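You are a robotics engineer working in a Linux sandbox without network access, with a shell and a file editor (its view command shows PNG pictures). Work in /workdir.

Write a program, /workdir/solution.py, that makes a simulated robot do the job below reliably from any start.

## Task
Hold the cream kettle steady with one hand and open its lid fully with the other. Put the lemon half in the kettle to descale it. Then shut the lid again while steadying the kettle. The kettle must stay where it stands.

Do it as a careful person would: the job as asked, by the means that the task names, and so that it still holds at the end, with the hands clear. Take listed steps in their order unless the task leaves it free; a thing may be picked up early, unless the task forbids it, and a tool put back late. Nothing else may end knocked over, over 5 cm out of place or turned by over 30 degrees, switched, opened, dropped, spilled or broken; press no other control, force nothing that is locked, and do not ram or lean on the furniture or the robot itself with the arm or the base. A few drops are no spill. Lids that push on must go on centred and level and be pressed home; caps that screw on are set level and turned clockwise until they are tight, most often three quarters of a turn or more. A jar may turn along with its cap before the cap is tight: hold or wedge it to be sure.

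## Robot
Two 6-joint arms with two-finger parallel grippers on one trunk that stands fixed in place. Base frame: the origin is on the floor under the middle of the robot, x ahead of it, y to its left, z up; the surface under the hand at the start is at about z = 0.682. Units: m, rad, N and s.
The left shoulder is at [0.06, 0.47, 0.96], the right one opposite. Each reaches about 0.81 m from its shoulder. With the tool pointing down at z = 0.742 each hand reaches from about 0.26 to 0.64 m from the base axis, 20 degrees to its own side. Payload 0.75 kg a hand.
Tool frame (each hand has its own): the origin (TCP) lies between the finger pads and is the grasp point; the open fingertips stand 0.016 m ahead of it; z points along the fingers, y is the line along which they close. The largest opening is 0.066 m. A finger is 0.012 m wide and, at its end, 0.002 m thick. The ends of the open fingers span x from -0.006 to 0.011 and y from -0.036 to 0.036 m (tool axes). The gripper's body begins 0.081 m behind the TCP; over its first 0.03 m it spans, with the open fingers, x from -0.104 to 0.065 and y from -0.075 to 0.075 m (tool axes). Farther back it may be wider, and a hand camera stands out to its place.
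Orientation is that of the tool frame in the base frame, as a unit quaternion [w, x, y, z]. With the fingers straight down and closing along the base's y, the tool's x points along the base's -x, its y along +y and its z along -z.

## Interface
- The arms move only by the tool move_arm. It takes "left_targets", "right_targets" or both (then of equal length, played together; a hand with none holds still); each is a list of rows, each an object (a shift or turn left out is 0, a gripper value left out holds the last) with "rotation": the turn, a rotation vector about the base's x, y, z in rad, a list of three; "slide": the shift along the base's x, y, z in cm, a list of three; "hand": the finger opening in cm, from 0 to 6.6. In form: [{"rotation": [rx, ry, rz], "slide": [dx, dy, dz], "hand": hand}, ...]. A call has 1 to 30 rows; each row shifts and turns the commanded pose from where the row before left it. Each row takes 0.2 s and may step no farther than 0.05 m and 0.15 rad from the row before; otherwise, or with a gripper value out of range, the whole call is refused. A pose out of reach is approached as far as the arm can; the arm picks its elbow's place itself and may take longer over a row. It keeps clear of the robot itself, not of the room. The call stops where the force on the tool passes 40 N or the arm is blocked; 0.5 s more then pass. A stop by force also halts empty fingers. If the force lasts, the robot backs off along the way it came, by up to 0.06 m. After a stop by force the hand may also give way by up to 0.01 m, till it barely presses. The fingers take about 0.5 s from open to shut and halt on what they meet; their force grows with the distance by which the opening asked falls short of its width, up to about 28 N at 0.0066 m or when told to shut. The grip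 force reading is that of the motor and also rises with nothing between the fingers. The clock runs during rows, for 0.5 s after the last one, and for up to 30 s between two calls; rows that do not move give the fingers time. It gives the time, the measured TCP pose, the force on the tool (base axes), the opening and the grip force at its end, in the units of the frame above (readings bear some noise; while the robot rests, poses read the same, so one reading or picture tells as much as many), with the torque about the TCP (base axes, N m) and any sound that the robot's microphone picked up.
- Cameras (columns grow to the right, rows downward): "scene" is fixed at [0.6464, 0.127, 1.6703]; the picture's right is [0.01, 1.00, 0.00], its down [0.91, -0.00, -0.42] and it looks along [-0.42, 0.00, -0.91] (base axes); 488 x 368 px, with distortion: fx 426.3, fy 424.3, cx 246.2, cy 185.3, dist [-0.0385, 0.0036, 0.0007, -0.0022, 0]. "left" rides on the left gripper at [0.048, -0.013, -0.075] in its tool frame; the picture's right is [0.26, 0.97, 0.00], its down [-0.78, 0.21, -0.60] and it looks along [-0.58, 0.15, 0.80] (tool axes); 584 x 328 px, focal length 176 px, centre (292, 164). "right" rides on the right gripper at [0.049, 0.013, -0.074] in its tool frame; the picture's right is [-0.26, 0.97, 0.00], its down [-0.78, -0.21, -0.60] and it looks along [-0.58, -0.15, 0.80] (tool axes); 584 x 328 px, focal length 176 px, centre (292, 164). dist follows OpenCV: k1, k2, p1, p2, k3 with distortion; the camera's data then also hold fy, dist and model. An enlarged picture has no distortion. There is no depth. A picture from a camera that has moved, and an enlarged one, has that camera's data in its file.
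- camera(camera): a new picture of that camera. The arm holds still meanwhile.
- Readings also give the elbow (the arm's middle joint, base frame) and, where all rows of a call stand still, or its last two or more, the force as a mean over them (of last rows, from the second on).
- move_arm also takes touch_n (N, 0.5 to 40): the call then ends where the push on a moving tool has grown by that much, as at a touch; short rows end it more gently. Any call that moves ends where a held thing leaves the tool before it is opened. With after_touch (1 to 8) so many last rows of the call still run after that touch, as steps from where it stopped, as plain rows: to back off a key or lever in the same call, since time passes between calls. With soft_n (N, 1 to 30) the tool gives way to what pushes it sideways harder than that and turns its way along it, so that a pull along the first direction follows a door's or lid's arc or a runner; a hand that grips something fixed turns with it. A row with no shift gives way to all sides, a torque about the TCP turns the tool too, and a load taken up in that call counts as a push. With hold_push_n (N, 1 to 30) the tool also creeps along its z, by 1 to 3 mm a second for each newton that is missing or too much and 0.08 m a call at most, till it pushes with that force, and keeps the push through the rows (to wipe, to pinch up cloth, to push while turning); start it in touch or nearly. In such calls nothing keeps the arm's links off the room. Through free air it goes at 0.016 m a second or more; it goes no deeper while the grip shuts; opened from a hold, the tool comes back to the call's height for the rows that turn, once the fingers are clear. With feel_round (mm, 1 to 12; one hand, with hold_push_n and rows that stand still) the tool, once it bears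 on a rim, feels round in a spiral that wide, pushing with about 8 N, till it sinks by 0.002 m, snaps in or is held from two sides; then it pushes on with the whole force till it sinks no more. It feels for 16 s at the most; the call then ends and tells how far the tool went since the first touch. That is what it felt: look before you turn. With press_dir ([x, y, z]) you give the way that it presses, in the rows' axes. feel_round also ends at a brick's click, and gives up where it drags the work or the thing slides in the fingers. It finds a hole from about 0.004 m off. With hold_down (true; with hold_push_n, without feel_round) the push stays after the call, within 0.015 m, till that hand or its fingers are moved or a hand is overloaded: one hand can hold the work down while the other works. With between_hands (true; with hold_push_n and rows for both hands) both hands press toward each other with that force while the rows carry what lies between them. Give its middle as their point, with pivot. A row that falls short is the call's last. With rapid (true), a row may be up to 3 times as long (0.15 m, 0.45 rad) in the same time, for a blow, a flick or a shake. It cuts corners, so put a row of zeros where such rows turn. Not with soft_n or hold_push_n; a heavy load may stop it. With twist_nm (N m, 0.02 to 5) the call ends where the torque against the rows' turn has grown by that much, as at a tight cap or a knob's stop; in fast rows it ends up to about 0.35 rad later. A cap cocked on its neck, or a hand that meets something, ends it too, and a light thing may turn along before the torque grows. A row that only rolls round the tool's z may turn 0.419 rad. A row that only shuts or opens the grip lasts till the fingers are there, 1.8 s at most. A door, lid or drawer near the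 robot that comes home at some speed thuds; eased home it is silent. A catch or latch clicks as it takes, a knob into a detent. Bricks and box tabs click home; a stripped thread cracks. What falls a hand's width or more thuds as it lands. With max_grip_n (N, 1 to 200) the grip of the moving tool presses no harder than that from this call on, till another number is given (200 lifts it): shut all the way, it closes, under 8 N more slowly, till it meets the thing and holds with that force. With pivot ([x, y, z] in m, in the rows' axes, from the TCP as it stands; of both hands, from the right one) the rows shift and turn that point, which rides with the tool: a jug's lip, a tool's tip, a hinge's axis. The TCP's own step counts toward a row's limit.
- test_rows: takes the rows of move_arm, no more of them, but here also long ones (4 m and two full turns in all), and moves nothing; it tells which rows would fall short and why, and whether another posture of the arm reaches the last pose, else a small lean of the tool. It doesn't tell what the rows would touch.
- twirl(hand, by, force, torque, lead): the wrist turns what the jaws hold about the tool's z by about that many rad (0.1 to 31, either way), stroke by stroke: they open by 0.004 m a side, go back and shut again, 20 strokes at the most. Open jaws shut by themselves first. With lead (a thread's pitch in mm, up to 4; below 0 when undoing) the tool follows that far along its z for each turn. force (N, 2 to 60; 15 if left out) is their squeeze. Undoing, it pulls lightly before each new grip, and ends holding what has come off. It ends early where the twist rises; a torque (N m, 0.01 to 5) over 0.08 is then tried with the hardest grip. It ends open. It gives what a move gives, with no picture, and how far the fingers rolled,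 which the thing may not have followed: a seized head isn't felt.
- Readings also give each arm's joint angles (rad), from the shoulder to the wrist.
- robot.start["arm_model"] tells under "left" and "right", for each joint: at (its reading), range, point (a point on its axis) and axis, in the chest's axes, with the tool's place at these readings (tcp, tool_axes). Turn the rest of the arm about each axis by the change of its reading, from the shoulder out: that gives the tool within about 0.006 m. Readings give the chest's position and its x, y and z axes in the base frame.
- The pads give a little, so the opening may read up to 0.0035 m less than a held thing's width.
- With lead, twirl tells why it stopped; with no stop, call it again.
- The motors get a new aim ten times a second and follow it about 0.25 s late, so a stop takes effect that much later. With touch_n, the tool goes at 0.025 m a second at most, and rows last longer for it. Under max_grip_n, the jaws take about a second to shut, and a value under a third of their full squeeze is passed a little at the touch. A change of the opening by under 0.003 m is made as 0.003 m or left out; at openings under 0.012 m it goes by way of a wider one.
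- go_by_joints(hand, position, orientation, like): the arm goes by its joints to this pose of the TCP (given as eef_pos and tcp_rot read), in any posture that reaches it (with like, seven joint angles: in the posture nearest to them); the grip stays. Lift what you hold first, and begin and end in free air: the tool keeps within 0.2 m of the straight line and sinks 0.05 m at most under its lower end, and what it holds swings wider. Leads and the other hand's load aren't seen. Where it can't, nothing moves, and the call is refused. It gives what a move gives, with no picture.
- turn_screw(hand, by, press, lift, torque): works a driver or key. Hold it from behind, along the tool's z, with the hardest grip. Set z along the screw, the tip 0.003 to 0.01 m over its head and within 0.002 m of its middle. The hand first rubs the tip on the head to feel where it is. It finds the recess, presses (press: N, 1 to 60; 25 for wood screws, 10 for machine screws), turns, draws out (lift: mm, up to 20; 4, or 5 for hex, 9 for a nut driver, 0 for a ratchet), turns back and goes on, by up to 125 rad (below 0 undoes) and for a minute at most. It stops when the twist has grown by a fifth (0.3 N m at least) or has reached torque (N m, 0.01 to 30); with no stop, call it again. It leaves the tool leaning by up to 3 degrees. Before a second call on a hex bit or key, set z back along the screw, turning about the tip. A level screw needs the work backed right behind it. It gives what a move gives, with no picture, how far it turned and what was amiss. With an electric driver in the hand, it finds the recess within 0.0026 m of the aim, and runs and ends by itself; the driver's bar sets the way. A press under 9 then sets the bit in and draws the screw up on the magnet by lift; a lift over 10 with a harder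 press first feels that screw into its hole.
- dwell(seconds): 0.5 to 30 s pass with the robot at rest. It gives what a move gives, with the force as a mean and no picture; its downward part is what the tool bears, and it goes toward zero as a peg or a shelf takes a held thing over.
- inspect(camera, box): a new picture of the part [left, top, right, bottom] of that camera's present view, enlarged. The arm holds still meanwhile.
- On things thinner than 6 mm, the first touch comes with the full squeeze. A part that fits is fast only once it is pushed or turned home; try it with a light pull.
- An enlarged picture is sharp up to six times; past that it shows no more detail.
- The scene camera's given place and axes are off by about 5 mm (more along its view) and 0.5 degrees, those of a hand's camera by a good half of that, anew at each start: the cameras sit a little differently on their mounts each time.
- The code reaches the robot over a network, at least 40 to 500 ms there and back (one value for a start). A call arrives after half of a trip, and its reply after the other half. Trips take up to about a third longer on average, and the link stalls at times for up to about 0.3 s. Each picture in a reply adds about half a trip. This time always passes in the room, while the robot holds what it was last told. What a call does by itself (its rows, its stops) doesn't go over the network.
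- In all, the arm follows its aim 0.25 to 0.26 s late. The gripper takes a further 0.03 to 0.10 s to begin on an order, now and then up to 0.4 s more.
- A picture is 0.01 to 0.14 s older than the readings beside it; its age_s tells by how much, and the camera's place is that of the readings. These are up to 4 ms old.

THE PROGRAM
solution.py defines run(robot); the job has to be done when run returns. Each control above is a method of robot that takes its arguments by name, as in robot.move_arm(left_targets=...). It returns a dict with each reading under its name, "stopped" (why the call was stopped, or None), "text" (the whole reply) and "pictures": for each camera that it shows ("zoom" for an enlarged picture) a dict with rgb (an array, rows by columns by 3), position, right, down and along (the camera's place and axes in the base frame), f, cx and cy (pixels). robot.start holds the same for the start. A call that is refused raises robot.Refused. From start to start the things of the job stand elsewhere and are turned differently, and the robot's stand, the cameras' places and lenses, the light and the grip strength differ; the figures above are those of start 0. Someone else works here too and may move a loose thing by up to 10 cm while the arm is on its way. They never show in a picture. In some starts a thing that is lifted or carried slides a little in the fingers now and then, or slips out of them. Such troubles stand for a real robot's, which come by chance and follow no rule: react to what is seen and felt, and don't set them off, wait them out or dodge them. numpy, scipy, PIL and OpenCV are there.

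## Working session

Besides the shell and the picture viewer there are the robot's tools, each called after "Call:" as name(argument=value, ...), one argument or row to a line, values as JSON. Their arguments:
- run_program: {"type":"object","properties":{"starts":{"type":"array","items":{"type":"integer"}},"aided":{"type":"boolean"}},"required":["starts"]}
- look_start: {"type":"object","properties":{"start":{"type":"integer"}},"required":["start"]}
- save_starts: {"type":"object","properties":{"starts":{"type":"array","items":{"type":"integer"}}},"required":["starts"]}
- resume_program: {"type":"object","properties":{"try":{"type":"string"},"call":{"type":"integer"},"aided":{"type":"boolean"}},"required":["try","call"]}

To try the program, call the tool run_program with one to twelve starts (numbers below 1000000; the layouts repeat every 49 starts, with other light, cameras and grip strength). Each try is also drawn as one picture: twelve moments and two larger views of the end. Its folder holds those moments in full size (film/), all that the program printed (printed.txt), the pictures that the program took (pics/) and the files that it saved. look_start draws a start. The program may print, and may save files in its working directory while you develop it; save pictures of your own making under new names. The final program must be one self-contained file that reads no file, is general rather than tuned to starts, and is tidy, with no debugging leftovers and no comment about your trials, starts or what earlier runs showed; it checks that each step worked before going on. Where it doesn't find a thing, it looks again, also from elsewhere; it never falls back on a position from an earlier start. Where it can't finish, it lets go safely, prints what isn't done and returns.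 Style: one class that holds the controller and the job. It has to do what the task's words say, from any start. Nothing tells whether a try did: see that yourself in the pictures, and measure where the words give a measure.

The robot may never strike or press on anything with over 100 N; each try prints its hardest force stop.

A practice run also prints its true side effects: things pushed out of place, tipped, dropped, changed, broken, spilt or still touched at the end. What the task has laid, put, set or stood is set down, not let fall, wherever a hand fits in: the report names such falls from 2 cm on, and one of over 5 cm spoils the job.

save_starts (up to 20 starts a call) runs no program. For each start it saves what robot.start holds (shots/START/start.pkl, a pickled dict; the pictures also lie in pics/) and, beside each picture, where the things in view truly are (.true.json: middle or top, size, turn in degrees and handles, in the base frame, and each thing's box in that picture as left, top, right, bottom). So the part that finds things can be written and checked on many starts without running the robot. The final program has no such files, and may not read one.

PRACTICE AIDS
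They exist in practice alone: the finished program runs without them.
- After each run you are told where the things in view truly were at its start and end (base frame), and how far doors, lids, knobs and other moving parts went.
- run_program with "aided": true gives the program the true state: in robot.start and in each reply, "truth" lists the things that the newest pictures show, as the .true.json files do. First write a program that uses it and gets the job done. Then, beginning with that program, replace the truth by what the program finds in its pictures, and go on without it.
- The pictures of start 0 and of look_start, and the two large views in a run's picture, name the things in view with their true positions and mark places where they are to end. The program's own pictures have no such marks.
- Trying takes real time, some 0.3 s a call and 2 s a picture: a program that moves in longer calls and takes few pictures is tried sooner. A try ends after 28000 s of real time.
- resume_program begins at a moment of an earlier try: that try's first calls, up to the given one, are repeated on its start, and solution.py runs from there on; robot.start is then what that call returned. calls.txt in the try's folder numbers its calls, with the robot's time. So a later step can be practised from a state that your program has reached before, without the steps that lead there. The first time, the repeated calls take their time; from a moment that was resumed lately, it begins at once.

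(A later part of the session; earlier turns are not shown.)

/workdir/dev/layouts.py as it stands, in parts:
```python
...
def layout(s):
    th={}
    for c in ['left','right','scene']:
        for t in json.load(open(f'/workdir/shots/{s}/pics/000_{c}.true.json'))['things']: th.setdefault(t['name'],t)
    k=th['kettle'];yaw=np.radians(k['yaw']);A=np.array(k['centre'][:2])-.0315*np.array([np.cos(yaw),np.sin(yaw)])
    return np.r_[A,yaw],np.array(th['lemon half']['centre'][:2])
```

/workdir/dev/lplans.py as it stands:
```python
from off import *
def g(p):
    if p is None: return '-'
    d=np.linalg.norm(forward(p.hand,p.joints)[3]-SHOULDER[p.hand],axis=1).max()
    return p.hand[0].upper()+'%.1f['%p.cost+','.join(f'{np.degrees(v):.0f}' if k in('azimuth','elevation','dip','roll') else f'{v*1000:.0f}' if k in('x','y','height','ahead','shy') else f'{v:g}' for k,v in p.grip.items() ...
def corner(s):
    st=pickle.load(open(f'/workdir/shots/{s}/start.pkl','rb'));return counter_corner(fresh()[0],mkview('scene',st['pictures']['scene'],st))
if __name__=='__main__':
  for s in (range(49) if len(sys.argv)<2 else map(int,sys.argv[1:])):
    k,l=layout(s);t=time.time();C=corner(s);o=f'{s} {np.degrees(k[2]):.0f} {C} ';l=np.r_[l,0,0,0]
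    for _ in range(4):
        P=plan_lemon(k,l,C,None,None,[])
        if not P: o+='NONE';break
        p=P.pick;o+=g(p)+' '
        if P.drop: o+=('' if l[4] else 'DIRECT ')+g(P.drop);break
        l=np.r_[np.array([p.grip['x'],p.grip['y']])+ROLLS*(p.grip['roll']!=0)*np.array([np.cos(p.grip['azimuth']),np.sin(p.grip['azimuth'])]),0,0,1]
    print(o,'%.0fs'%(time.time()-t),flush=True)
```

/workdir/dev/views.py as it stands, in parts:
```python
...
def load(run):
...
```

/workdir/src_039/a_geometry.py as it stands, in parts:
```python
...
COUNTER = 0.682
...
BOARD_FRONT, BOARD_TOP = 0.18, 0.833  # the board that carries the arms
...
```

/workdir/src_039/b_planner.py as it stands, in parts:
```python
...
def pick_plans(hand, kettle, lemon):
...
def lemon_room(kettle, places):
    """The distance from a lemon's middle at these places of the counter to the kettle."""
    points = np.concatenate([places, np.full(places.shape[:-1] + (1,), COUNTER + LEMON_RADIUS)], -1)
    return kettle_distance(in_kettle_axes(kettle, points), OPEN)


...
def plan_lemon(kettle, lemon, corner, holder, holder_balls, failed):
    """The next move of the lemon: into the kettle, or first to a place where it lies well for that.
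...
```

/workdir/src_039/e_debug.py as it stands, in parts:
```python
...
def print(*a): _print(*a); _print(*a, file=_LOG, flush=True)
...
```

View /tmp/proof.png

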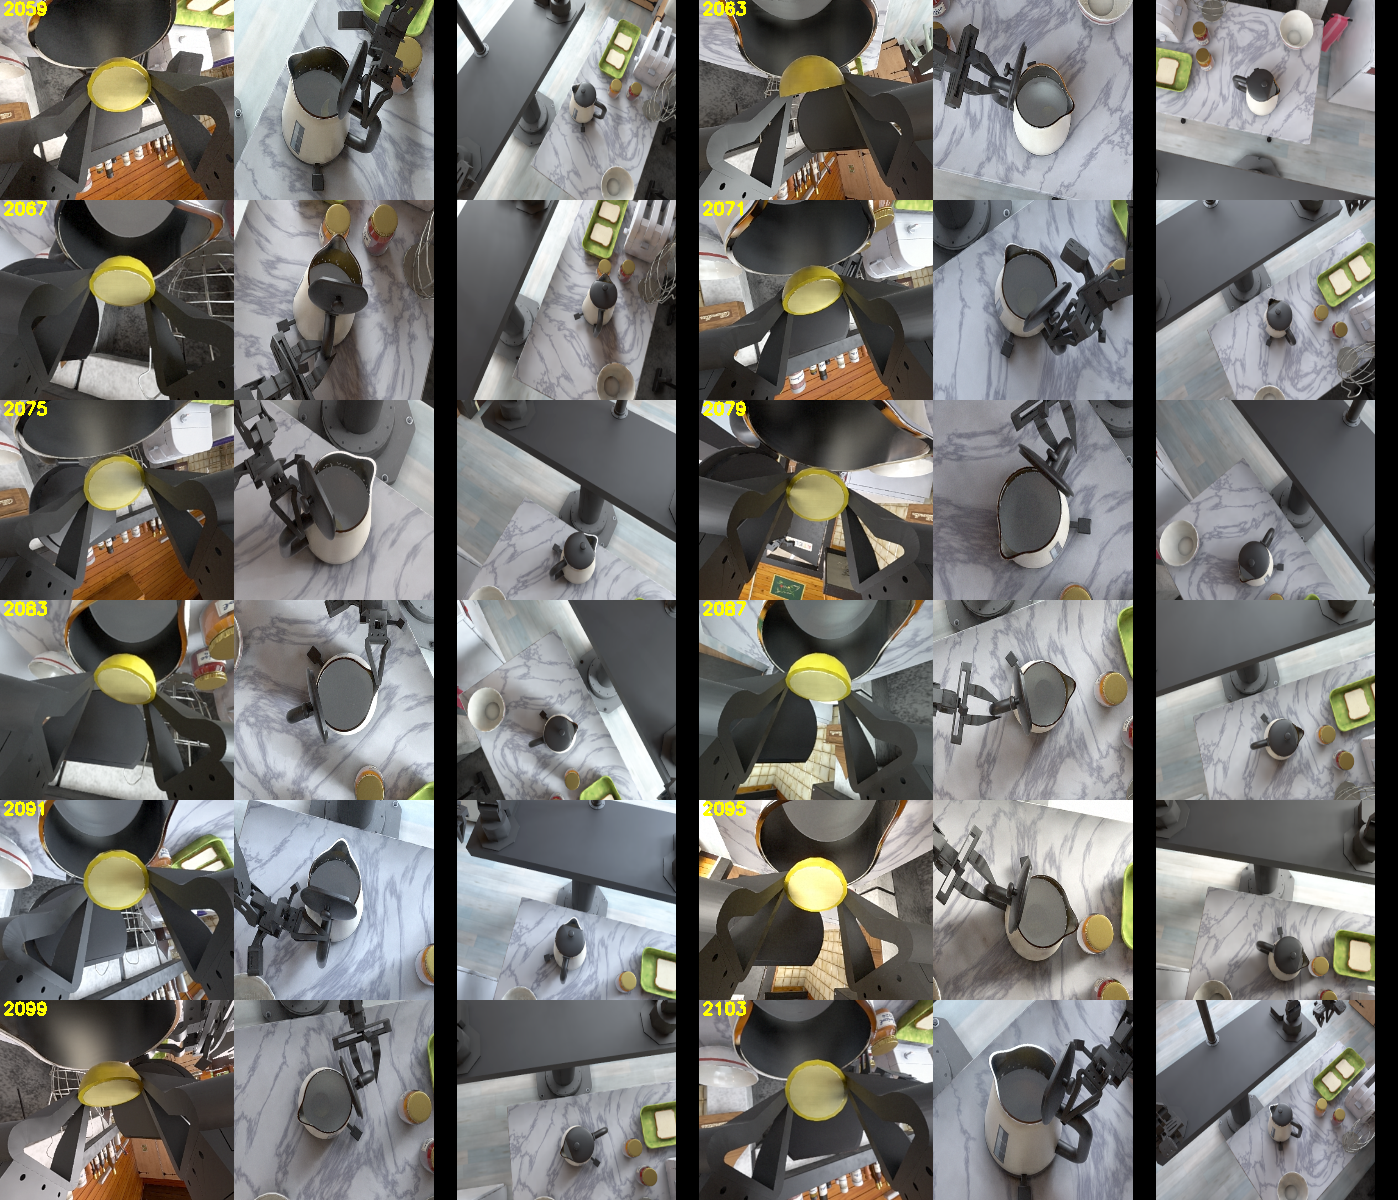

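Call:
run_program(
  starts=[3040,3044,3048,3052,3056,3060,3064,3068,3072,3076,3080,3084],
)

```text
start 3040: the program ran to its end; ended at 325 s after 223 calls; force stops 0; side effects: none; picture: runs/041_start3040/film.png
truly, at the start (base frame, m): kettle middle [0.574, 0.085, 0.78], turned -18.0 degrees; kettle lid middle [0.547, 0.094, 0.881], turned to -0.0 degrees (shut 0.0, open 82.0); lemon half middle [0.385, -0.252, 0.695], turned 158.0 degrees; lid middle [0.52, 0.265, 0.777], turned -81.0 degrees; apricot jam jar middle [0.52, 0.265, 0.731], turned -81.0 degrees; lid middle [0.63, 0.31, 0.777], turned -76.0 degrees; strawberry jam jar middle [0.63, 0.31, 0.731], turned -76.0 degrees
truly, at the end (base frame, m): kettle middle [0.572, 0.084, 0.78], turned -20.0 degrees; kettle lid middle [0.546, 0.094, 0.881], turned to -0.0 degrees (shut 0.0, open 82.0); lid middle [0.52, 0.265, 0.777], turned -81.0 degrees; slice of bread middle [0.449, 0.46, 0.694]; bread tray middle [0.45, 0.53, 0.704], turned -90.0 degrees; toaster browning dial middle [0.573, 0.49, 0.751], turned to 90.0 degrees (shut 0.0, open 180.0)
truly, parts that move: kettle lid turns from 0 (shut) to 82 (open) degrees: -0 at the start, -0 to 82 on the way, -0 at the end; toaster browning dial turns from 0 (shut) to 180 (open) degrees: 90 at the start, 90 to 90 on the way, 90 at the end; kettle switch turns from 0 (shut) to 14 (open) degrees: -0 at the start, -0 to -0 on the way, 0 at the end; match box lid turns from 0 (shut) to 88 (open) degrees: -0 at the start, -0 to -0 on the way, -0 at the end; toaster lever slides from 0 (shut) to 60 (open) mm: -0 at the start, -0 to -0 on the way, -0 at the end
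Done.

start 3044: the program ran to its end; ended at 316 s after 180 calls; force stops 0; side effects: none; picture: runs/041_start3044/film.png
truly, at the start (base frame, m): kettle middle [0.47, 0.19, 0.78], turned -89.0 degrees; kettle lid middle [0.471, 0.218, 0.881], turned to -0.0 degrees (shut 0.0, open 82.0); lemon half middle [0.428, -0.087, 0.695], turned 1.0 degrees; kettle switch middle [0.374, 0.165, 0.704], turned to -0.0 degrees (shut 0.0, open 14.0)
truly, at the end (base frame, m): kettle middle [0.471, 0.19, 0.78], turned -90.0 degrees; kettle lid middle [0.471, 0.218, 0.881], turned to -0.0 degrees (shut 0.0, open 82.0); lid middle [0.57, 0.365, 0.777], turned -81.0 degrees
truly, parts that move: kettle lid turns from 0 (shut) to 82 (open) degrees: -0 at the start, -0 to 81.9 on the way, -0 at the end; kettle switch turns from 0 (shut) to 14 (open) degrees: -0 at the start, -0 to -0 on the way, 0 at the end; toaster browning dial turns from 0 (shut) to 180 (open) degrees: 90 at the start, 90 to 90 on the way, 90 at the end; toaster lever slides from 0 (shut) to 60 (open) mm: -0 at the start, -0 to -0 on the way, -0 at the end
Done.

start 3048: the program ran to its end; ended at 345 s after 198 calls; force stops 0; side effects: none; picture: runs/041_start3048/film.png
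truly, at the start (base frame, m): kettle middle [0.371, 0.148, 0.78], turned 98.0 degrees; kettle lid middle [0.374, 0.12, 0.881], turned to -0.0 degrees (shut 0.0, open 82.0); lemon half middle [0.47, -0.086, 0.695], turned -166.0 degrees; lid middle [0.52, 0.315, 0.777], turned -81.0 degrees
truly, at the end (base frame, m): kettle middle [0.371, 0.148, 0.78], turned 98.0 degrees; kettle lid middle [0.374, 0.12, 0.881], turned to -0.0 degrees (shut 0.0, open 82.0)
truly, parts that move: kettle lid turns from 0 (shut) to 82 (open) degrees: -0 at the start, -0 to 82 on the way, -0 at the end; kettle switch turns from 0 (shut) to 14 (open) degrees: -0 at the start, -0 to -0 on the way, 0 at the end; toaster browning dial turns from 0 (shut) to 180 (open) degrees: 90 at the start, 90 to 90 on the way, 90 at the end; toaster lever slides from 0 (shut) to 60 (open) mm: -0 at the start, -0 to -0 on the way, -0 at the end
Setback with the lemon: the right hand lost its hold
Setback with the lemon: the right hand lost its hold
Done.

start 3052: the program ran to its end; ended at 266 s after 164 calls; force stops 0; side effects: none; picture: runs/041_start3052/film.png
truly, at the start (base frame, m): kettle middle [0.394, 0.049, 0.78], turned -4.0 degrees; kettle lid middle [0.366, 0.051, 0.881], turned to -0.0 degrees (shut 0.0, open 82.0); lemon half middle [0.469, -0.186, 0.695], turned -158.0 degrees; lid middle [0.47, 0.265, 0.777], turned -81.0 degrees; apricot jam jar middle [0.47, 0.265, 0.731], turned -81.0 degrees; kettle switch middle [0.411, -0.049, 0.704], turned to -0.0 degrees (shut 0.0, open 14.0); lid middle [0.58, 0.31, 0.777], turned -76.0 degrees
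truly, at the end (base frame, m): kettle middle [0.394, 0.049, 0.78], turned -3.0 degrees; kettle lid middle [0.366, 0.051, 0.881], turned to -0.0 degrees (shut 0.0, open 82.0); lid middle [0.47, 0.265, 0.777], turned -81.0 degrees; toaster browning dial middle [0.523, 0.49, 0.751], turned to 90.0 degrees (shut 0.0, open 180.0); slice of bread middle [0.399, 0.46, 0.694]; bread tray middle [0.4, 0.53, 0.704], turned -90.0 degrees; toaster lever middle [0.62, 0.501, 0.808], slid to -0.0 (shut 0.0, open 0.06); lid middle [0.58, 0.31, 0.777], turned -76.0 degrees; slice of bread middle [0.399, 0.6, 0.694]
truly, parts that move: kettle lid turns from 0 (shut) to 82 (open) degrees: -0 at the start, -0 to 82 on the way, -0 at the end; kettle switch turns from 0 (shut) to 14 (open) degrees: -0 at the start, -0 to -0 on the way, 0 at the end; toaster browning dial turns from 0 (shut) to 180 (open) degrees: 90 at the start, 90 to 90 on the way, 90 at the end; toaster lever slides from 0 (shut) to 60 (open) mm: -0 at the start, -0 to -0 on the way, -0 at the end; match box lid turns from 0 (shut) to 88 (open) degrees: -0 at the start, -0 to -0 on the way, -0 at the end; igniter button slides from 0 (shut) to 4 (open) mm: -0 at the start, -0 to -0 on the way, -0 at the end
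Done.

start 3056: the program ran to its end; ended at 351 s after 215 calls; force stops 0; side effects: none; picture: runs/041_start3056/film.png
truly, at the start (base frame, m): kettle middle [0.478, 0.126, 0.78], turned -155.0 degrees; kettle lid middle [0.503, 0.137, 0.881], turned to -0.0 degrees (shut 0.0, open 82.0); lemon half middle [0.359, -0.145, 0.695], turned 165.0 degrees; lid middle [0.52, 0.365, 0.777], turned -81.0 degrees; kettle switch middle [0.415, 0.203, 0.704], turned to -0.0 degrees (shut 0.0, open 14.0); apricot jam jar middle [0.52, 0.365, 0.731], turned -81.0 degrees; lid middle [0.63, 0.41, 0.777], turned -76.0 degrees
truly, at the end (base frame, m): kettle middle [0.479, 0.124, 0.78], turned -155.0 degrees; kettle lid middle [0.505, 0.136, 0.881], turned to -0.0 degrees (shut 0.0, open 82.0)
truly, parts that move: kettle lid turns from 0 (shut) to 82 (open) degrees: -0 at the start, -0 to 82 on the way, -0 at the end; kettle switch turns from 0 (shut) to 14 (open) degrees: -0 at the start, -0 to -0 on the way, 0 at the end; toaster browning dial turns from 0 (shut) to 180 (open) degrees: 90 at the start, 90 to 90 on the way, 90 at the end; toaster lever slides from 0 (shut) to 60 (open) mm: -0 at the start, -0 to -0 on the way, -0 at the end; match box lid turns from 0 (shut) to 88 (open) degrees: -0 at the start, -0 to -0 on the way, -0 at the end; igniter button slides from 0 (shut) to 4 (open) mm: -0 at the start, -0 to -0 on the way, -0 at the end; left ring knob turns from 0 (shut) to 160 (open) degrees: 0 at the start, 0 to 0 on the way, 0 at the end; middle ring knob turns from 0 (shut) to 160 (open) degrees: 0 at the start, 0 to 0 on the way, 0 at the end
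Done.

start 3060: the program ran to its end; ended at 300 s after 153 calls; force stops 0; side effects: none; picture: runs/041_start3060/film.png
truly, at the start (base frame, m): kettle middle [0.407, 0.149, 0.78], turned -154.0 degrees; kettle lid middle [0.432, 0.161, 0.881], turned to -0.0 degrees (shut 0.0, open 82.0); lemon half middle [0.518, -0.035, 0.695], turned -164.0 degrees; lid middle [0.52, 0.365, 0.777], turned -81.0 degrees; apricot jam jar middle [0.52, 0.365, 0.731], turned -81.0 degrees; lid middle [0.63, 0.41, 0.777], turned -75.0 degrees; kettle switch middle [0.343, 0.226, 0.704], turned to -0.0 degrees (shut 0.0, open 14.0)
truly, at the end (base frame, m): kettle middle [0.406, 0.149, 0.78], turned -154.0 degrees; kettle lid middle [0.432, 0.161, 0.881], turned to -0.0 degrees (shut 0.0, open 82.0); lid middle [0.52, 0.365, 0.777], turned -81.0 degrees; apricot jam jar middle [0.52, 0.365, 0.731], turned -81.0 degrees; slice of bread middle [0.449, 0.56, 0.694]
truly, parts that move: kettle lid turns from 0 (shut) to 82 (open) degrees: -0 at the start, -0 to 82 on the way, -0 at the end; kettle switch turns from 0 (shut) to 14 (open) degrees: -0 at the start, -0 to -0 on the way, 0 at the end; toaster browning dial turns from 0 (shut) to 180 (open) degrees: 90 at the start, 90 to 90 on the way, 90 at the end; match box lid turns from 0 (shut) to 88 (open) degrees: -0 at the start, -0 to -0 on the way, -0 at the end
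Done.

start 3064: the program ran to its end; ended at 309 s after 169 calls; force stops 0; side effects: none; picture: runs/041_start3064/film.png
truly, at the start (base frame, m): kettle middle [0.406, 0.117, 0.78], turned -88.0 degrees; kettle lid middle [0.406, 0.146, 0.881], turned to -0.0 degrees (shut 0.0, open 82.0); lemon half middle [0.379, -0.057, 0.695], turned -154.0 degrees; kettle switch middle [0.311, 0.089, 0.704], turned to -0.0 degrees (shut 0.0, open 14.0); lid middle [0.52, 0.315, 0.777], turned -81.0 degrees
truly, at the end (base frame, m): kettle middle [0.408, 0.118, 0.78], turned -90.0 degrees; kettle lid middle [0.408, 0.146, 0.881], turned to -0.0 degrees (shut 0.0, open 82.0); lid middle [0.52, 0.315, 0.777], turned -81.0 degrees; slice of bread middle [0.449, 0.51, 0.694]
truly, parts that move: kettle lid turns from 0 (shut) to 82 (open) degrees: -0 at the start, -0 to 82 on the way, -0 at the end; kettle switch turns from 0 (shut) to 14 (open) degrees: -0 at the start, -0 to -0 on the way, 0 at the end; toaster browning dial turns from 0 (shut) to 180 (open) degrees: 90 at the start, 90 to 90 on the way, 90 at the end; toaster lever slides from 0 (shut) to 60 (open) mm: -0 at the start, -0 to -0 on the way, -0 at the end; match box lid turns from 0 (shut) to 88 (open) degrees: -0 at the start, -0 to -0 on the way, -0 at the end
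Setback while trying to put the lemon half in the kettle: no free way for the left arm
Done.

start 3068: the program ran to its end; ended at 250 s after 155 calls; force stops 0; side effects: none; picture: runs/041_start3068/film.png
truly, at the start (base frame, m): kettle middle [0.35, 0.117, 0.78], turned 97.0 degrees; kettle lid middle [0.353, 0.089, 0.881], turned to -0.0 degrees (shut 0.0, open 82.0); lemon half middle [0.341, -0.104, 0.695], turned -149.0 degrees; lid middle [0.52, 0.315, 0.777], turned -81.0 degrees; kettle switch middle [0.443, 0.153, 0.704], turned to -0.0 degrees (shut 0.0, open 14.0); apricot jam jar middle [0.52, 0.315, 0.731], turned -81.0 degrees
truly, at the end (base frame, m): kettle middle [0.351, 0.117, 0.78], turned 97.0 degrees; kettle lid middle [0.354, 0.089, 0.881], turned to -0.0 degrees (shut 0.0, open 82.0); lid middle [0.52, 0.315, 0.777], turned -81.0 degrees; slice of bread middle [0.449, 0.51, 0.694]
truly, parts that move: kettle lid turns from 0 (shut) to 82 (open) degrees: -0 at the start, -0 to 82 on the way, -0 at the end; kettle switch turns from 0 (shut) to 14 (open) degrees: -0 at the start, -0 to -0 on the way, 0 at the end; toaster browning dial turns from 0 (shut) to 180 (open) degrees: 90 at the start, 90 to 90 on the way, 90 at the end; toaster lever slides from 0 (shut) to 60 (open) mm: -0 at the start, -0 to -0 on the way, -0 at the end
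Done.

start 3072: the program ran to its end; ended at 300 s after 174 calls; force stops 0; side effects: none; picture: runs/041_start3072/film.png
truly, at the start (base frame, m): kettle middle [0.486, 0.185, 0.78], turned -90.0 degrees; kettle lid middle [0.487, 0.213, 0.881], turned to -0.0 degrees (shut 0.0, open 82.0); lemon half middle [0.329, -0.149, 0.695], turned -112.0 degrees; lid middle [0.52, 0.365, 0.777], turned -81.0 degrees; kettle switch middle [0.39, 0.161, 0.704], turned to -0.0 degrees (shut 0.0, open 14.0); apricot jam jar middle [0.52, 0.365, 0.731], turned -81.0 degrees; lid middle [0.63, 0.41, 0.777], turned -76.0 degrees
truly, at the end (base frame, m): kettle middle [0.487, 0.186, 0.78], turned -92.0 degrees; kettle lid middle [0.489, 0.214, 0.881], turned to -0.0 degrees (shut 0.0, open 82.0); lid middle [0.52, 0.365, 0.777], turned -81.0 degrees; apricot jam jar middle [0.52, 0.365, 0.731], turned -81.0 degrees; slice of bread middle [0.449, 0.56, 0.694]
truly, parts that move: kettle lid turns from 0 (shut) to 82 (open) degrees: -0 at the start, -0 to 82 on the way, -0 at the end; kettle switch turns from 0 (shut) to 14 (open) degrees: -0 at the start, -0 to -0 on the way, 0 at the end; toaster browning dial turns from 0 (shut) to 180 (open) degrees: 90 at the start, 90 to 90 on the way, 90 at the end; toaster lever slides from 0 (shut) to 60 (open) mm: -0 at the start, -0 to -0 on the way, -0 at the end; match box lid turns from 0 (shut) to 88 (open) degrees: -0 at the start, -0 to -0 on the way, -0 at the end
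Done.

start 3076: the program ran to its end; ended at 167 s after 102 calls; force stops 0; side effects: none; picture: runs/041_start3076/film.png
truly, at the start (base frame, m): kettle middle [0.472, 0.138, 0.78], turned 101.0 degrees; kettle lid middle [0.477, 0.11, 0.881], turned to -0.0 degrees (shut 0.0, open 82.0); lemon half middle [0.56, -0.095, 0.695], turned -147.0 degrees; lid middle [0.57, 0.315, 0.777], turned -81.0 degrees
truly, at the end (base frame, m): kettle middle [0.473, 0.138, 0.78], turned 100.0 degrees; kettle lid middle [0.469, 0.159, 0.938], turned to 81.8 degrees (shut 0.0, open 82.0); lemon half middle [0.611, -0.043, 0.695], turned -146.0 degrees; lid middle [0.57, 0.315, 0.777], turned -81.0 degrees
truly, parts that move: kettle lid turns from 0 (shut) to 82 (open) degrees: -0 at the start, -0 to 82 on the way, 81.8 at the end; kettle switch turns from 0 (shut) to 14 (open) degrees: -0 at the start, -0 to -0 on the way, 0 at the end; toaster browning dial turns from 0 (shut) to 180 (open) degrees: 90 at the start, 90 to 90 on the way, 90 at the end; toaster lever slides from 0 (shut) to 60 (open) mm: -0 at the start, -0 to -0 on the way, -0 at the end
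Setback while trying to put the lemon half in the kettle: the lemon is out of reach
Setback while trying to put the lemon half in the kettle: the lemon is out of reach
Setback while trying to put the lemon half in the kettle: the lemon is out of reach
Setback while trying to put the lemon half in the kettle: the lemon is out of reach
Setback while trying to put the lemon half in the kettle: the lemon is out of reach
Setback while trying to put the lemon half in the kettle: the lemon is out of reach
Not done: put the lemon half in the kettle, shut the lid, move the hands clear

start 3080: the program ran to its end; ended at 249 s after 147 calls; force stops 0; side effects: none; picture: runs/041_start3080/film.png
truly, at the start (base frame, m): kettle middle [0.464, 0.129, 0.78], turned -76.0 degrees; kettle lid middle [0.457, 0.157, 0.881], turned to -0.0 degrees (shut 0.0, open 82.0); lemon half middle [0.372, -0.137, 0.695], turned 105.0 degrees; kettle switch middle [0.376, 0.082, 0.704], turned to -0.0 degrees (shut 0.0, open 14.0); lid middle [0.57, 0.315, 0.777], turned -81.0 degrees; apricot jam jar middle [0.57, 0.315, 0.731], turned -81.0 degrees
truly, at the end (base frame, m): kettle middle [0.464, 0.13, 0.78], turned -75.0 degrees; kettle lid middle [0.457, 0.157, 0.881], turned to -0.0 degrees (shut 0.0, open 82.0); lid middle [0.57, 0.315, 0.777], turned -81.0 degrees
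truly, parts that move: kettle lid turns from 0 (shut) to 82 (open) degrees: -0 at the start, -0 to 82 on the way, -0 at the end; kettle switch turns from 0 (shut) to 14 (open) degrees: -0 at the start, -0 to -0 on the way, 0 at the end; toaster browning dial turns from 0 (shut) to 180 (open) degrees: 90 at the start, 90 to 90 on the way, 90 at the end; toaster lever slides from 0 (shut) to 60 (open) mm: -0 at the start, -0 to -0 on the way, -0 at the end
Done.

start 3084: the program ran to its end; ended at 232 s after 152 calls; force stops 0; side effects: none; picture: runs/041_start3084/film.png
truly, at the start (base frame, m): kettle middle [0.38, 0.042, 0.78], turned 25.0 degrees; kettle lid middle [0.355, 0.031, 0.881], turned to -0.0 degrees (shut 0.0, open 82.0); lemon half middle [0.531, -0.148, 0.695], turned 46.0 degrees; kettle switch middle [0.444, -0.034, 0.704], turned to -0.0 degrees (shut 0.0, open 14.0); lid middle [0.52, 0.265, 0.777], turned -81.0 degrees; apricot jam jar middle [0.52, 0.265, 0.731], turned -81.0 degrees
truly, at the end (base frame, m): kettle middle [0.38, 0.042, 0.78], turned 26.0 degrees; kettle lid middle [0.354, 0.031, 0.881], turned to -0.0 degrees (shut 0.0, open 82.0); lemon half middle [0.344, 0.017, 0.709], turned -53.0 degrees; lid middle [0.52, 0.265, 0.777], turned -81.0 degrees; slice of bread middle [0.449, 0.46, 0.694]; bread tray middle [0.45, 0.53, 0.704], turned -90.0 degrees; toaster browning dial middle [0.573, 0.49, 0.751], turned to 90.0 degrees (shut 0.0, open 180.0)
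truly, parts that move: kettle lid turns from 0 (shut) to 82 (open) degrees: -0 at the start, -0 to 82 on the way, -0 at the end; kettle switch turns from 0 (shut) to 14 (open) degrees: -0 at the start, -0 to -0 on the way, 0 at the end; toaster browning dial turns from 0 (shut) to 180 (open) degrees: 90 at the start, 90 to 90 on the way, 90 at the end; toaster lever slides from 0 (shut) to 60 (open) mm: -0 at the start, -0 to -0 on the way, -0 at the end; igniter button slides from 0 (shut) to 4 (open) mm: -0 at the start, -0 to -0 on the way, -0 at the end; left ring knob turns from 0 (shut) to 160 (open) degrees: 0 at the start, 0 to 0 on the way, 0 at the end; match box lid turns from 0 (shut) to 88 (open) degrees: -0 at the start, -0 to -0 on the way, -0 at the end
Done.
```

View /workdir/runs/041_start3076/film.png

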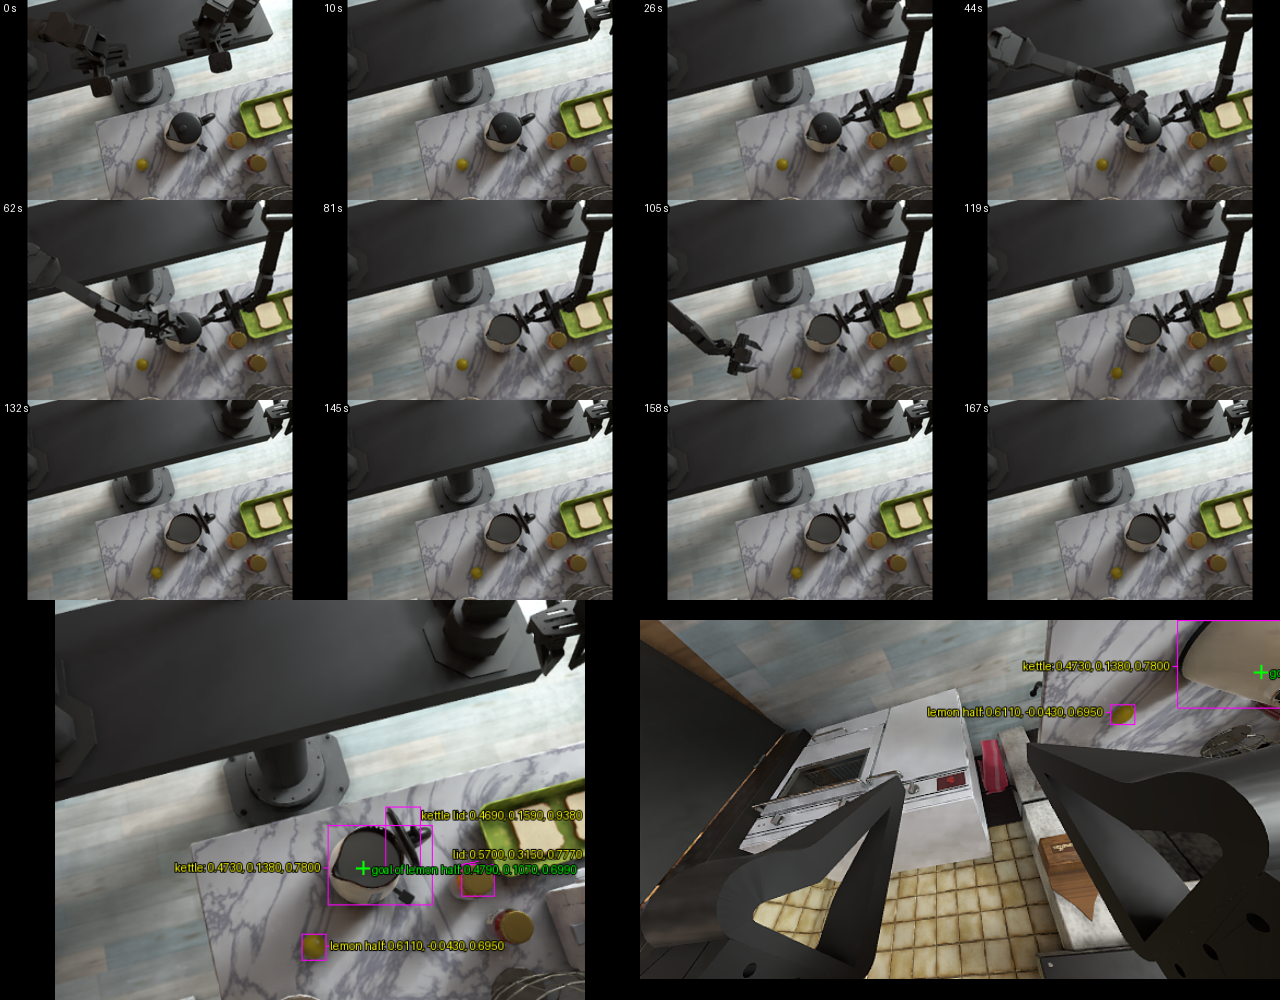

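```bash
cd /workdir; cat dev/t_moved.py; cat dev/layouts.py | head -20; awk '{print $2,$4}' runs/041_start3064/calls.txt | sed -n '55,125p' | tr '\n' ';'
```

```text
from lplans import *
def chain(k,l,C):
    o='';n=0
    for _ in range(4):
        P=plan_lemon(k,l,C,None,None,[])
        if not P: return o+'NONE'
        p=P.pick;o+=g(p)+' '
        if P.drop: return o+('' if l[4] else 'DIRECT ')+g(P.drop)
        if 'way' in p.grip: o+='NUDGE ';l=np.r_[l[:2]+.85*(nudge_pose(p.grip,l,1.)[0]-nudge_pose(p.grip,l,0.)[0])[:2],0,0,0];continue
        l=np.r_[np.array([p.grip['x'],p.grip['y']])+ROLLS*(p.grip['roll']!=0)*np.array([np.cos(p.grip['azimuth']),np.sin(p.grip['azimuth'])]),0,0,l[4] or p.grip['roll']!=0]
    return o+'LOOP'
def moved(s,n):
    k,l0=layout(s);C=corner(s);rng=np.random.default_rng(s);out=[]
    while len(out)<n:
        a=rng.uniform(0,6.283);l=l0+rng.uniform(.05,.1)*np.array([np.cos(a),np.sin(a)])
        if (l-C).min()>.025 and lemon_room(k,l[None])[0]>.032 and l[0]<C[0]+.34: out.append(l)
    return k,C,out
if __name__=='__main__':
  for s in map(int,sys.argv[1:]):
    k,C,L=moved(s,3)
    for i,l in enumerate(L): print(s,i,'%.0f'%np.degrees(k[2]),k[:2],l,'room %.0f'%(1e3*lemon_room(k,l[None])[0]),chain(k,np.r_[l,0,0,0],C),flush=True)
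import json,numpy as np
def layout(s):
    th={}
    for c in ['left','right','scene']:
        for t in json.load(open(f'/workdir/shots/{s}/pics/000_{c}.true.json'))['things']: th.setdefault(t['name'],t)
    k=th['kettle'];yaw=np.radians(k['yaw']);A=np.array(k['centre'][:2])-.0315*np.array([np.cos(yaw),np.sin(yaw)])
    return np.r_[A,yaw],np.array(th['lemon half']['centre'][:2])
101.6 inspect;103.3 move_arm;105.1 go_by_joints;106.6 go_by_joints;108.0 go_by_joints;109.5 go_by_joints;109.7 camera;112.2 move_arm;112.3 camera;114.0 move_arm;114.2 camera;115.3 move_arm;116.5 move_arm;117.4 move_arm;119.1 move_arm;125.9 move_arm;132.9 move_arm;135.8 move_arm;137.5 move_arm;139.0 move_arm;143.3 move_arm;145.2 go_by_joints;146.6 go_by_joints;148.1 go_by_joints;149.6 go_by_joints;149.8 camera;150.9 inspect;153.2 inspect;154.8 move_arm;156.7 go_by_joints;158.2 go_by_joints;159.9 go_by_joints;163.1 go_by_joints;164.7 go_by_joints;166.2 go_by_joints;166.4 camera;169.0 inspect;178.9 camera;180.0 inspect;182.2 inspect;184.9 go_by_joints;186.6 go_by_joints;187.9 go_by_joints;188.1 camera;191.6 move_arm;191.8 camera;193.6 move_arm;193.8 camera;195.1 move_arm;196.2 move_arm;197.1 move_arm;199.3 move_arm;202.1 move_arm;209.3 move_arm;216.0 move_arm;220.5 move_arm;220.7 camera;222.9 move_arm;223.1 camera;224.8 move_arm;225.0 camera;227.2 move_arm;228.9 move_arm;230.1 dwell;231.8 move_arm;234.1 move_arm;236.2 go_by_joints;237.8 go_by_joints;237.9 camera;239.2 move_arm;241.4 go_by_joints;
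```

```bash
cd /workdir/dev; cat lplans.py | head -12; cat > /tmp/t.py <<'E'
from lplans import *
import collections
k,l0=layout(38);C=corner(38);l=np.r_[.611,-.043,0,0,0]
print('corner',C,'kettle',k,'room',lemon_room(k,l[None,:2]))
def show(tag):
    for dx in(0,.008):
        ll=l+[dx,0,0,0,0]; P=plan_lemon(k,ll,C,None,None,[]); print(tag,dx,len(pick_plans('right',k,ll)),P and (P.kind,round(P.cost,1),g(P.pick)))
show('as is')
import lplans,off
def rd(points):
    x,y,z=np.moveaxis(points,-1,0)
    board=np.hypot(np.maximum(x-BOARD_FRONT,0),np.maximum(z-BOARD_TOP,0))
    return np.minimum(z-COUNTER,board)
off.room_distance=rd
show('no clutter')
names=collections.defaultdict(list)
for s in range(49):
    c=corner(s)
    for cam in('left','right','scene'):
        for t in json.load(open(f'/workdir/shots/{s}/pics/000_{cam}.true.json'))['things']:
            if 'centre' in t: names[t['name']].append((*(np.array(t['centre'][:2])-c),t['centre'][2],*t.get('size',[0,0,0])))
for n,v in names.items(): v=np.array(v); print(n,len(v),v.min(0),v.max(0)[:2])
print(collections.Counter(tuple(np.round(corner(s),2)) for s in range(49)))
E
PYTHONPATH=. OMP_NUM_THREADS=1 python /tmp/t.py
```

```text
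from off import *
def g(p):
    if p is None: return '-'
    d=np.linalg.norm(forward(p.hand,p.joints)[3]-SHOULDER[p.hand],axis=1).max()
    return p.hand[0].upper()+'%.1f['%p.cost+','.join(f'{np.degrees(v):.0f}' if k in('azimuth','elevation','dip','roll') else f'{v*1000:.0f}' if k in('x','y','height','ahead','shy') else f'{v:g}' for k,v in p.grip.items() if k!='place')+']%.0f'%(d*1000)
def corner(s):
    st=pickle.load(open(f'/workdir/shots/{s}/start.pkl','rb'));return counter_corner(fresh()[0],mkview('scene',st['pictures']['scene'],st))
if __name__=='__main__':
  for s in (range(49) if len(sys.argv)<2 else map(int,sys.argv[1:])):
    k,l=layout(s);t=time.time();C=corner(s);o=f'{s} {np.degrees(k[2]):.0f} {C} ';l=np.r_[l,0,0,0]
    for _ in range(4):
        P=plan_lemon(k,l,C,None,None,[])Traceback (most recent call last):
  File "/tmp/t.py", line 1, in <module>
    from lplans import *
  File "/workdir/dev/lplans.py", line 1, in <module>
    from off import *
  File "/workdir/dev/off.py", line 3, in <module>
    from mont import mont
  File "/workdir/dev/mont.py", line 1, in <module>
    import sys,cv2,numpy as np
ModuleNotFoundError: No module named 'cv2'
```

```bash
cd /workdir/dev; cp /tmp/t.py t_far.py; OMP_NUM_THREADS=1 python t_far.py
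```

```text
corner [ 0.324 -0.246] kettle [0.478 0.107 1.763] room [0.123]
as is 0 0 None
as is 0.008 0 None
no clutter 0 0 None
no clutter 0.008 0 None
kettle 147 [0.056 0.239 0.78  0.219 0.156 0.196] [0.312 0.434]
kettle lid 147 [0.073 0.246 0.881 0.    0.    0.   ] [0.285 0.416]
lemon half 147 [0.016 0.037 0.695 0.053 0.053 0.026] [0.267 0.237]
lid 186 [0.204 0.499 0.777 0.063 0.062 0.012] [0.364 0.646]
kettle switch 126 [-0.003  0.192  0.704  0.     0.     0.   ] [0.302 0.496]
apricot jam jar 90 [0.204 0.511 0.731 0.074 0.074 0.098] [0.264 0.601]
strawberry jam jar 18 [0.344 0.606 0.731 0.074 0.074 0.098] [0.36  0.618]
slice of bread 15 [0.163 0.756 0.694 0.    0.    0.   ] [0.179 0.768]
toaster lever 9 [0.384 0.797 0.808 0.    0.    0.   ] [0.4   0.805]
toaster browning dial 6 [0.287 0.786 0.751 0.    0.    0.   ] [0.293 0.794]
wire hen ornament 3 [0.505 0.614 0.874 0.372 0.12  0.384] [0.505 0.614]
bread tray 3 [0.17  0.826 0.704 0.4   0.17  0.045] [0.17  0.826]
Counter({(np.float64(0.27), np.float64(-0.2)): 4, (np.float64(0.32), np.float64(-0.25)): 3, (np.float64(0.27), np.float64(-0.26)): 3, (np.float64(0.27), np.float64(-0.25)): 2, (np.float64(0.27), np.float64(-0.27)): 2, (np.float64(0.27), np.float64(-0.21)): 2, (np.float64(0.28), np.float64(-0.26)): 2, (np.float64(0.27), np.float64(-0.31)): 2, (np.float64(0.28), np.float64(-0.25)): 2, (np.float64(0.27), np.float64(-0.19)): 2, (np.float64(0.28), np.float64(-0.2)): 1, (np.float64(0.33), np.float64(-0.31)): 1, (np.float64(0.26), np.float64(-0.3)): 1, (np.float64(0.27), np.float64(-0.22)): 1, (np.float64(0.33), np.float64(-0.2)): 1, (np.float64(0.32), np.float64(-0.2)): 1, (np.float64(0.27), np.float64(-0.29)): 1, (np.float64(0.27), np.float64(-0.35)): 1, (np.float64(0.28), np.float64(-0.3)): 1, (np.float64(0.23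), np.float64(-0.3)): 1, (np.float64(0.27), np.float64(-0.17)): 1, (np.float64(0.32), np.float64(-0.26)): 1, (np.float64(0.22), np.float64(-0.31)): 1, (np.float64(0.29), np.float64(-0.2)): 1, (np.float64(0.29), np.float64(-0.25)): 1, (np.float64(0.28), np.float64(-0.19)): 1, (np.float64(0.28), np.float64(-0.28)): 1, (np.float64(0.26), np.float64(-0.25)): 1, (np.float64(0.28), np.float64(-0.29)): 1, (np.float64(0.26), np.float64(-0.23)): 1, (np.float64(0.33), np.float64(-0.18)): 1, (np.float64(0.27), np.float64(-0.3)): 1, (np.float64(0.33), np.float64(-0.25)): 1, (np.float64(0.28), np.float64(-0.31)): 1, (np.float64(0.32), np.float64(-0.19)): 1})
```

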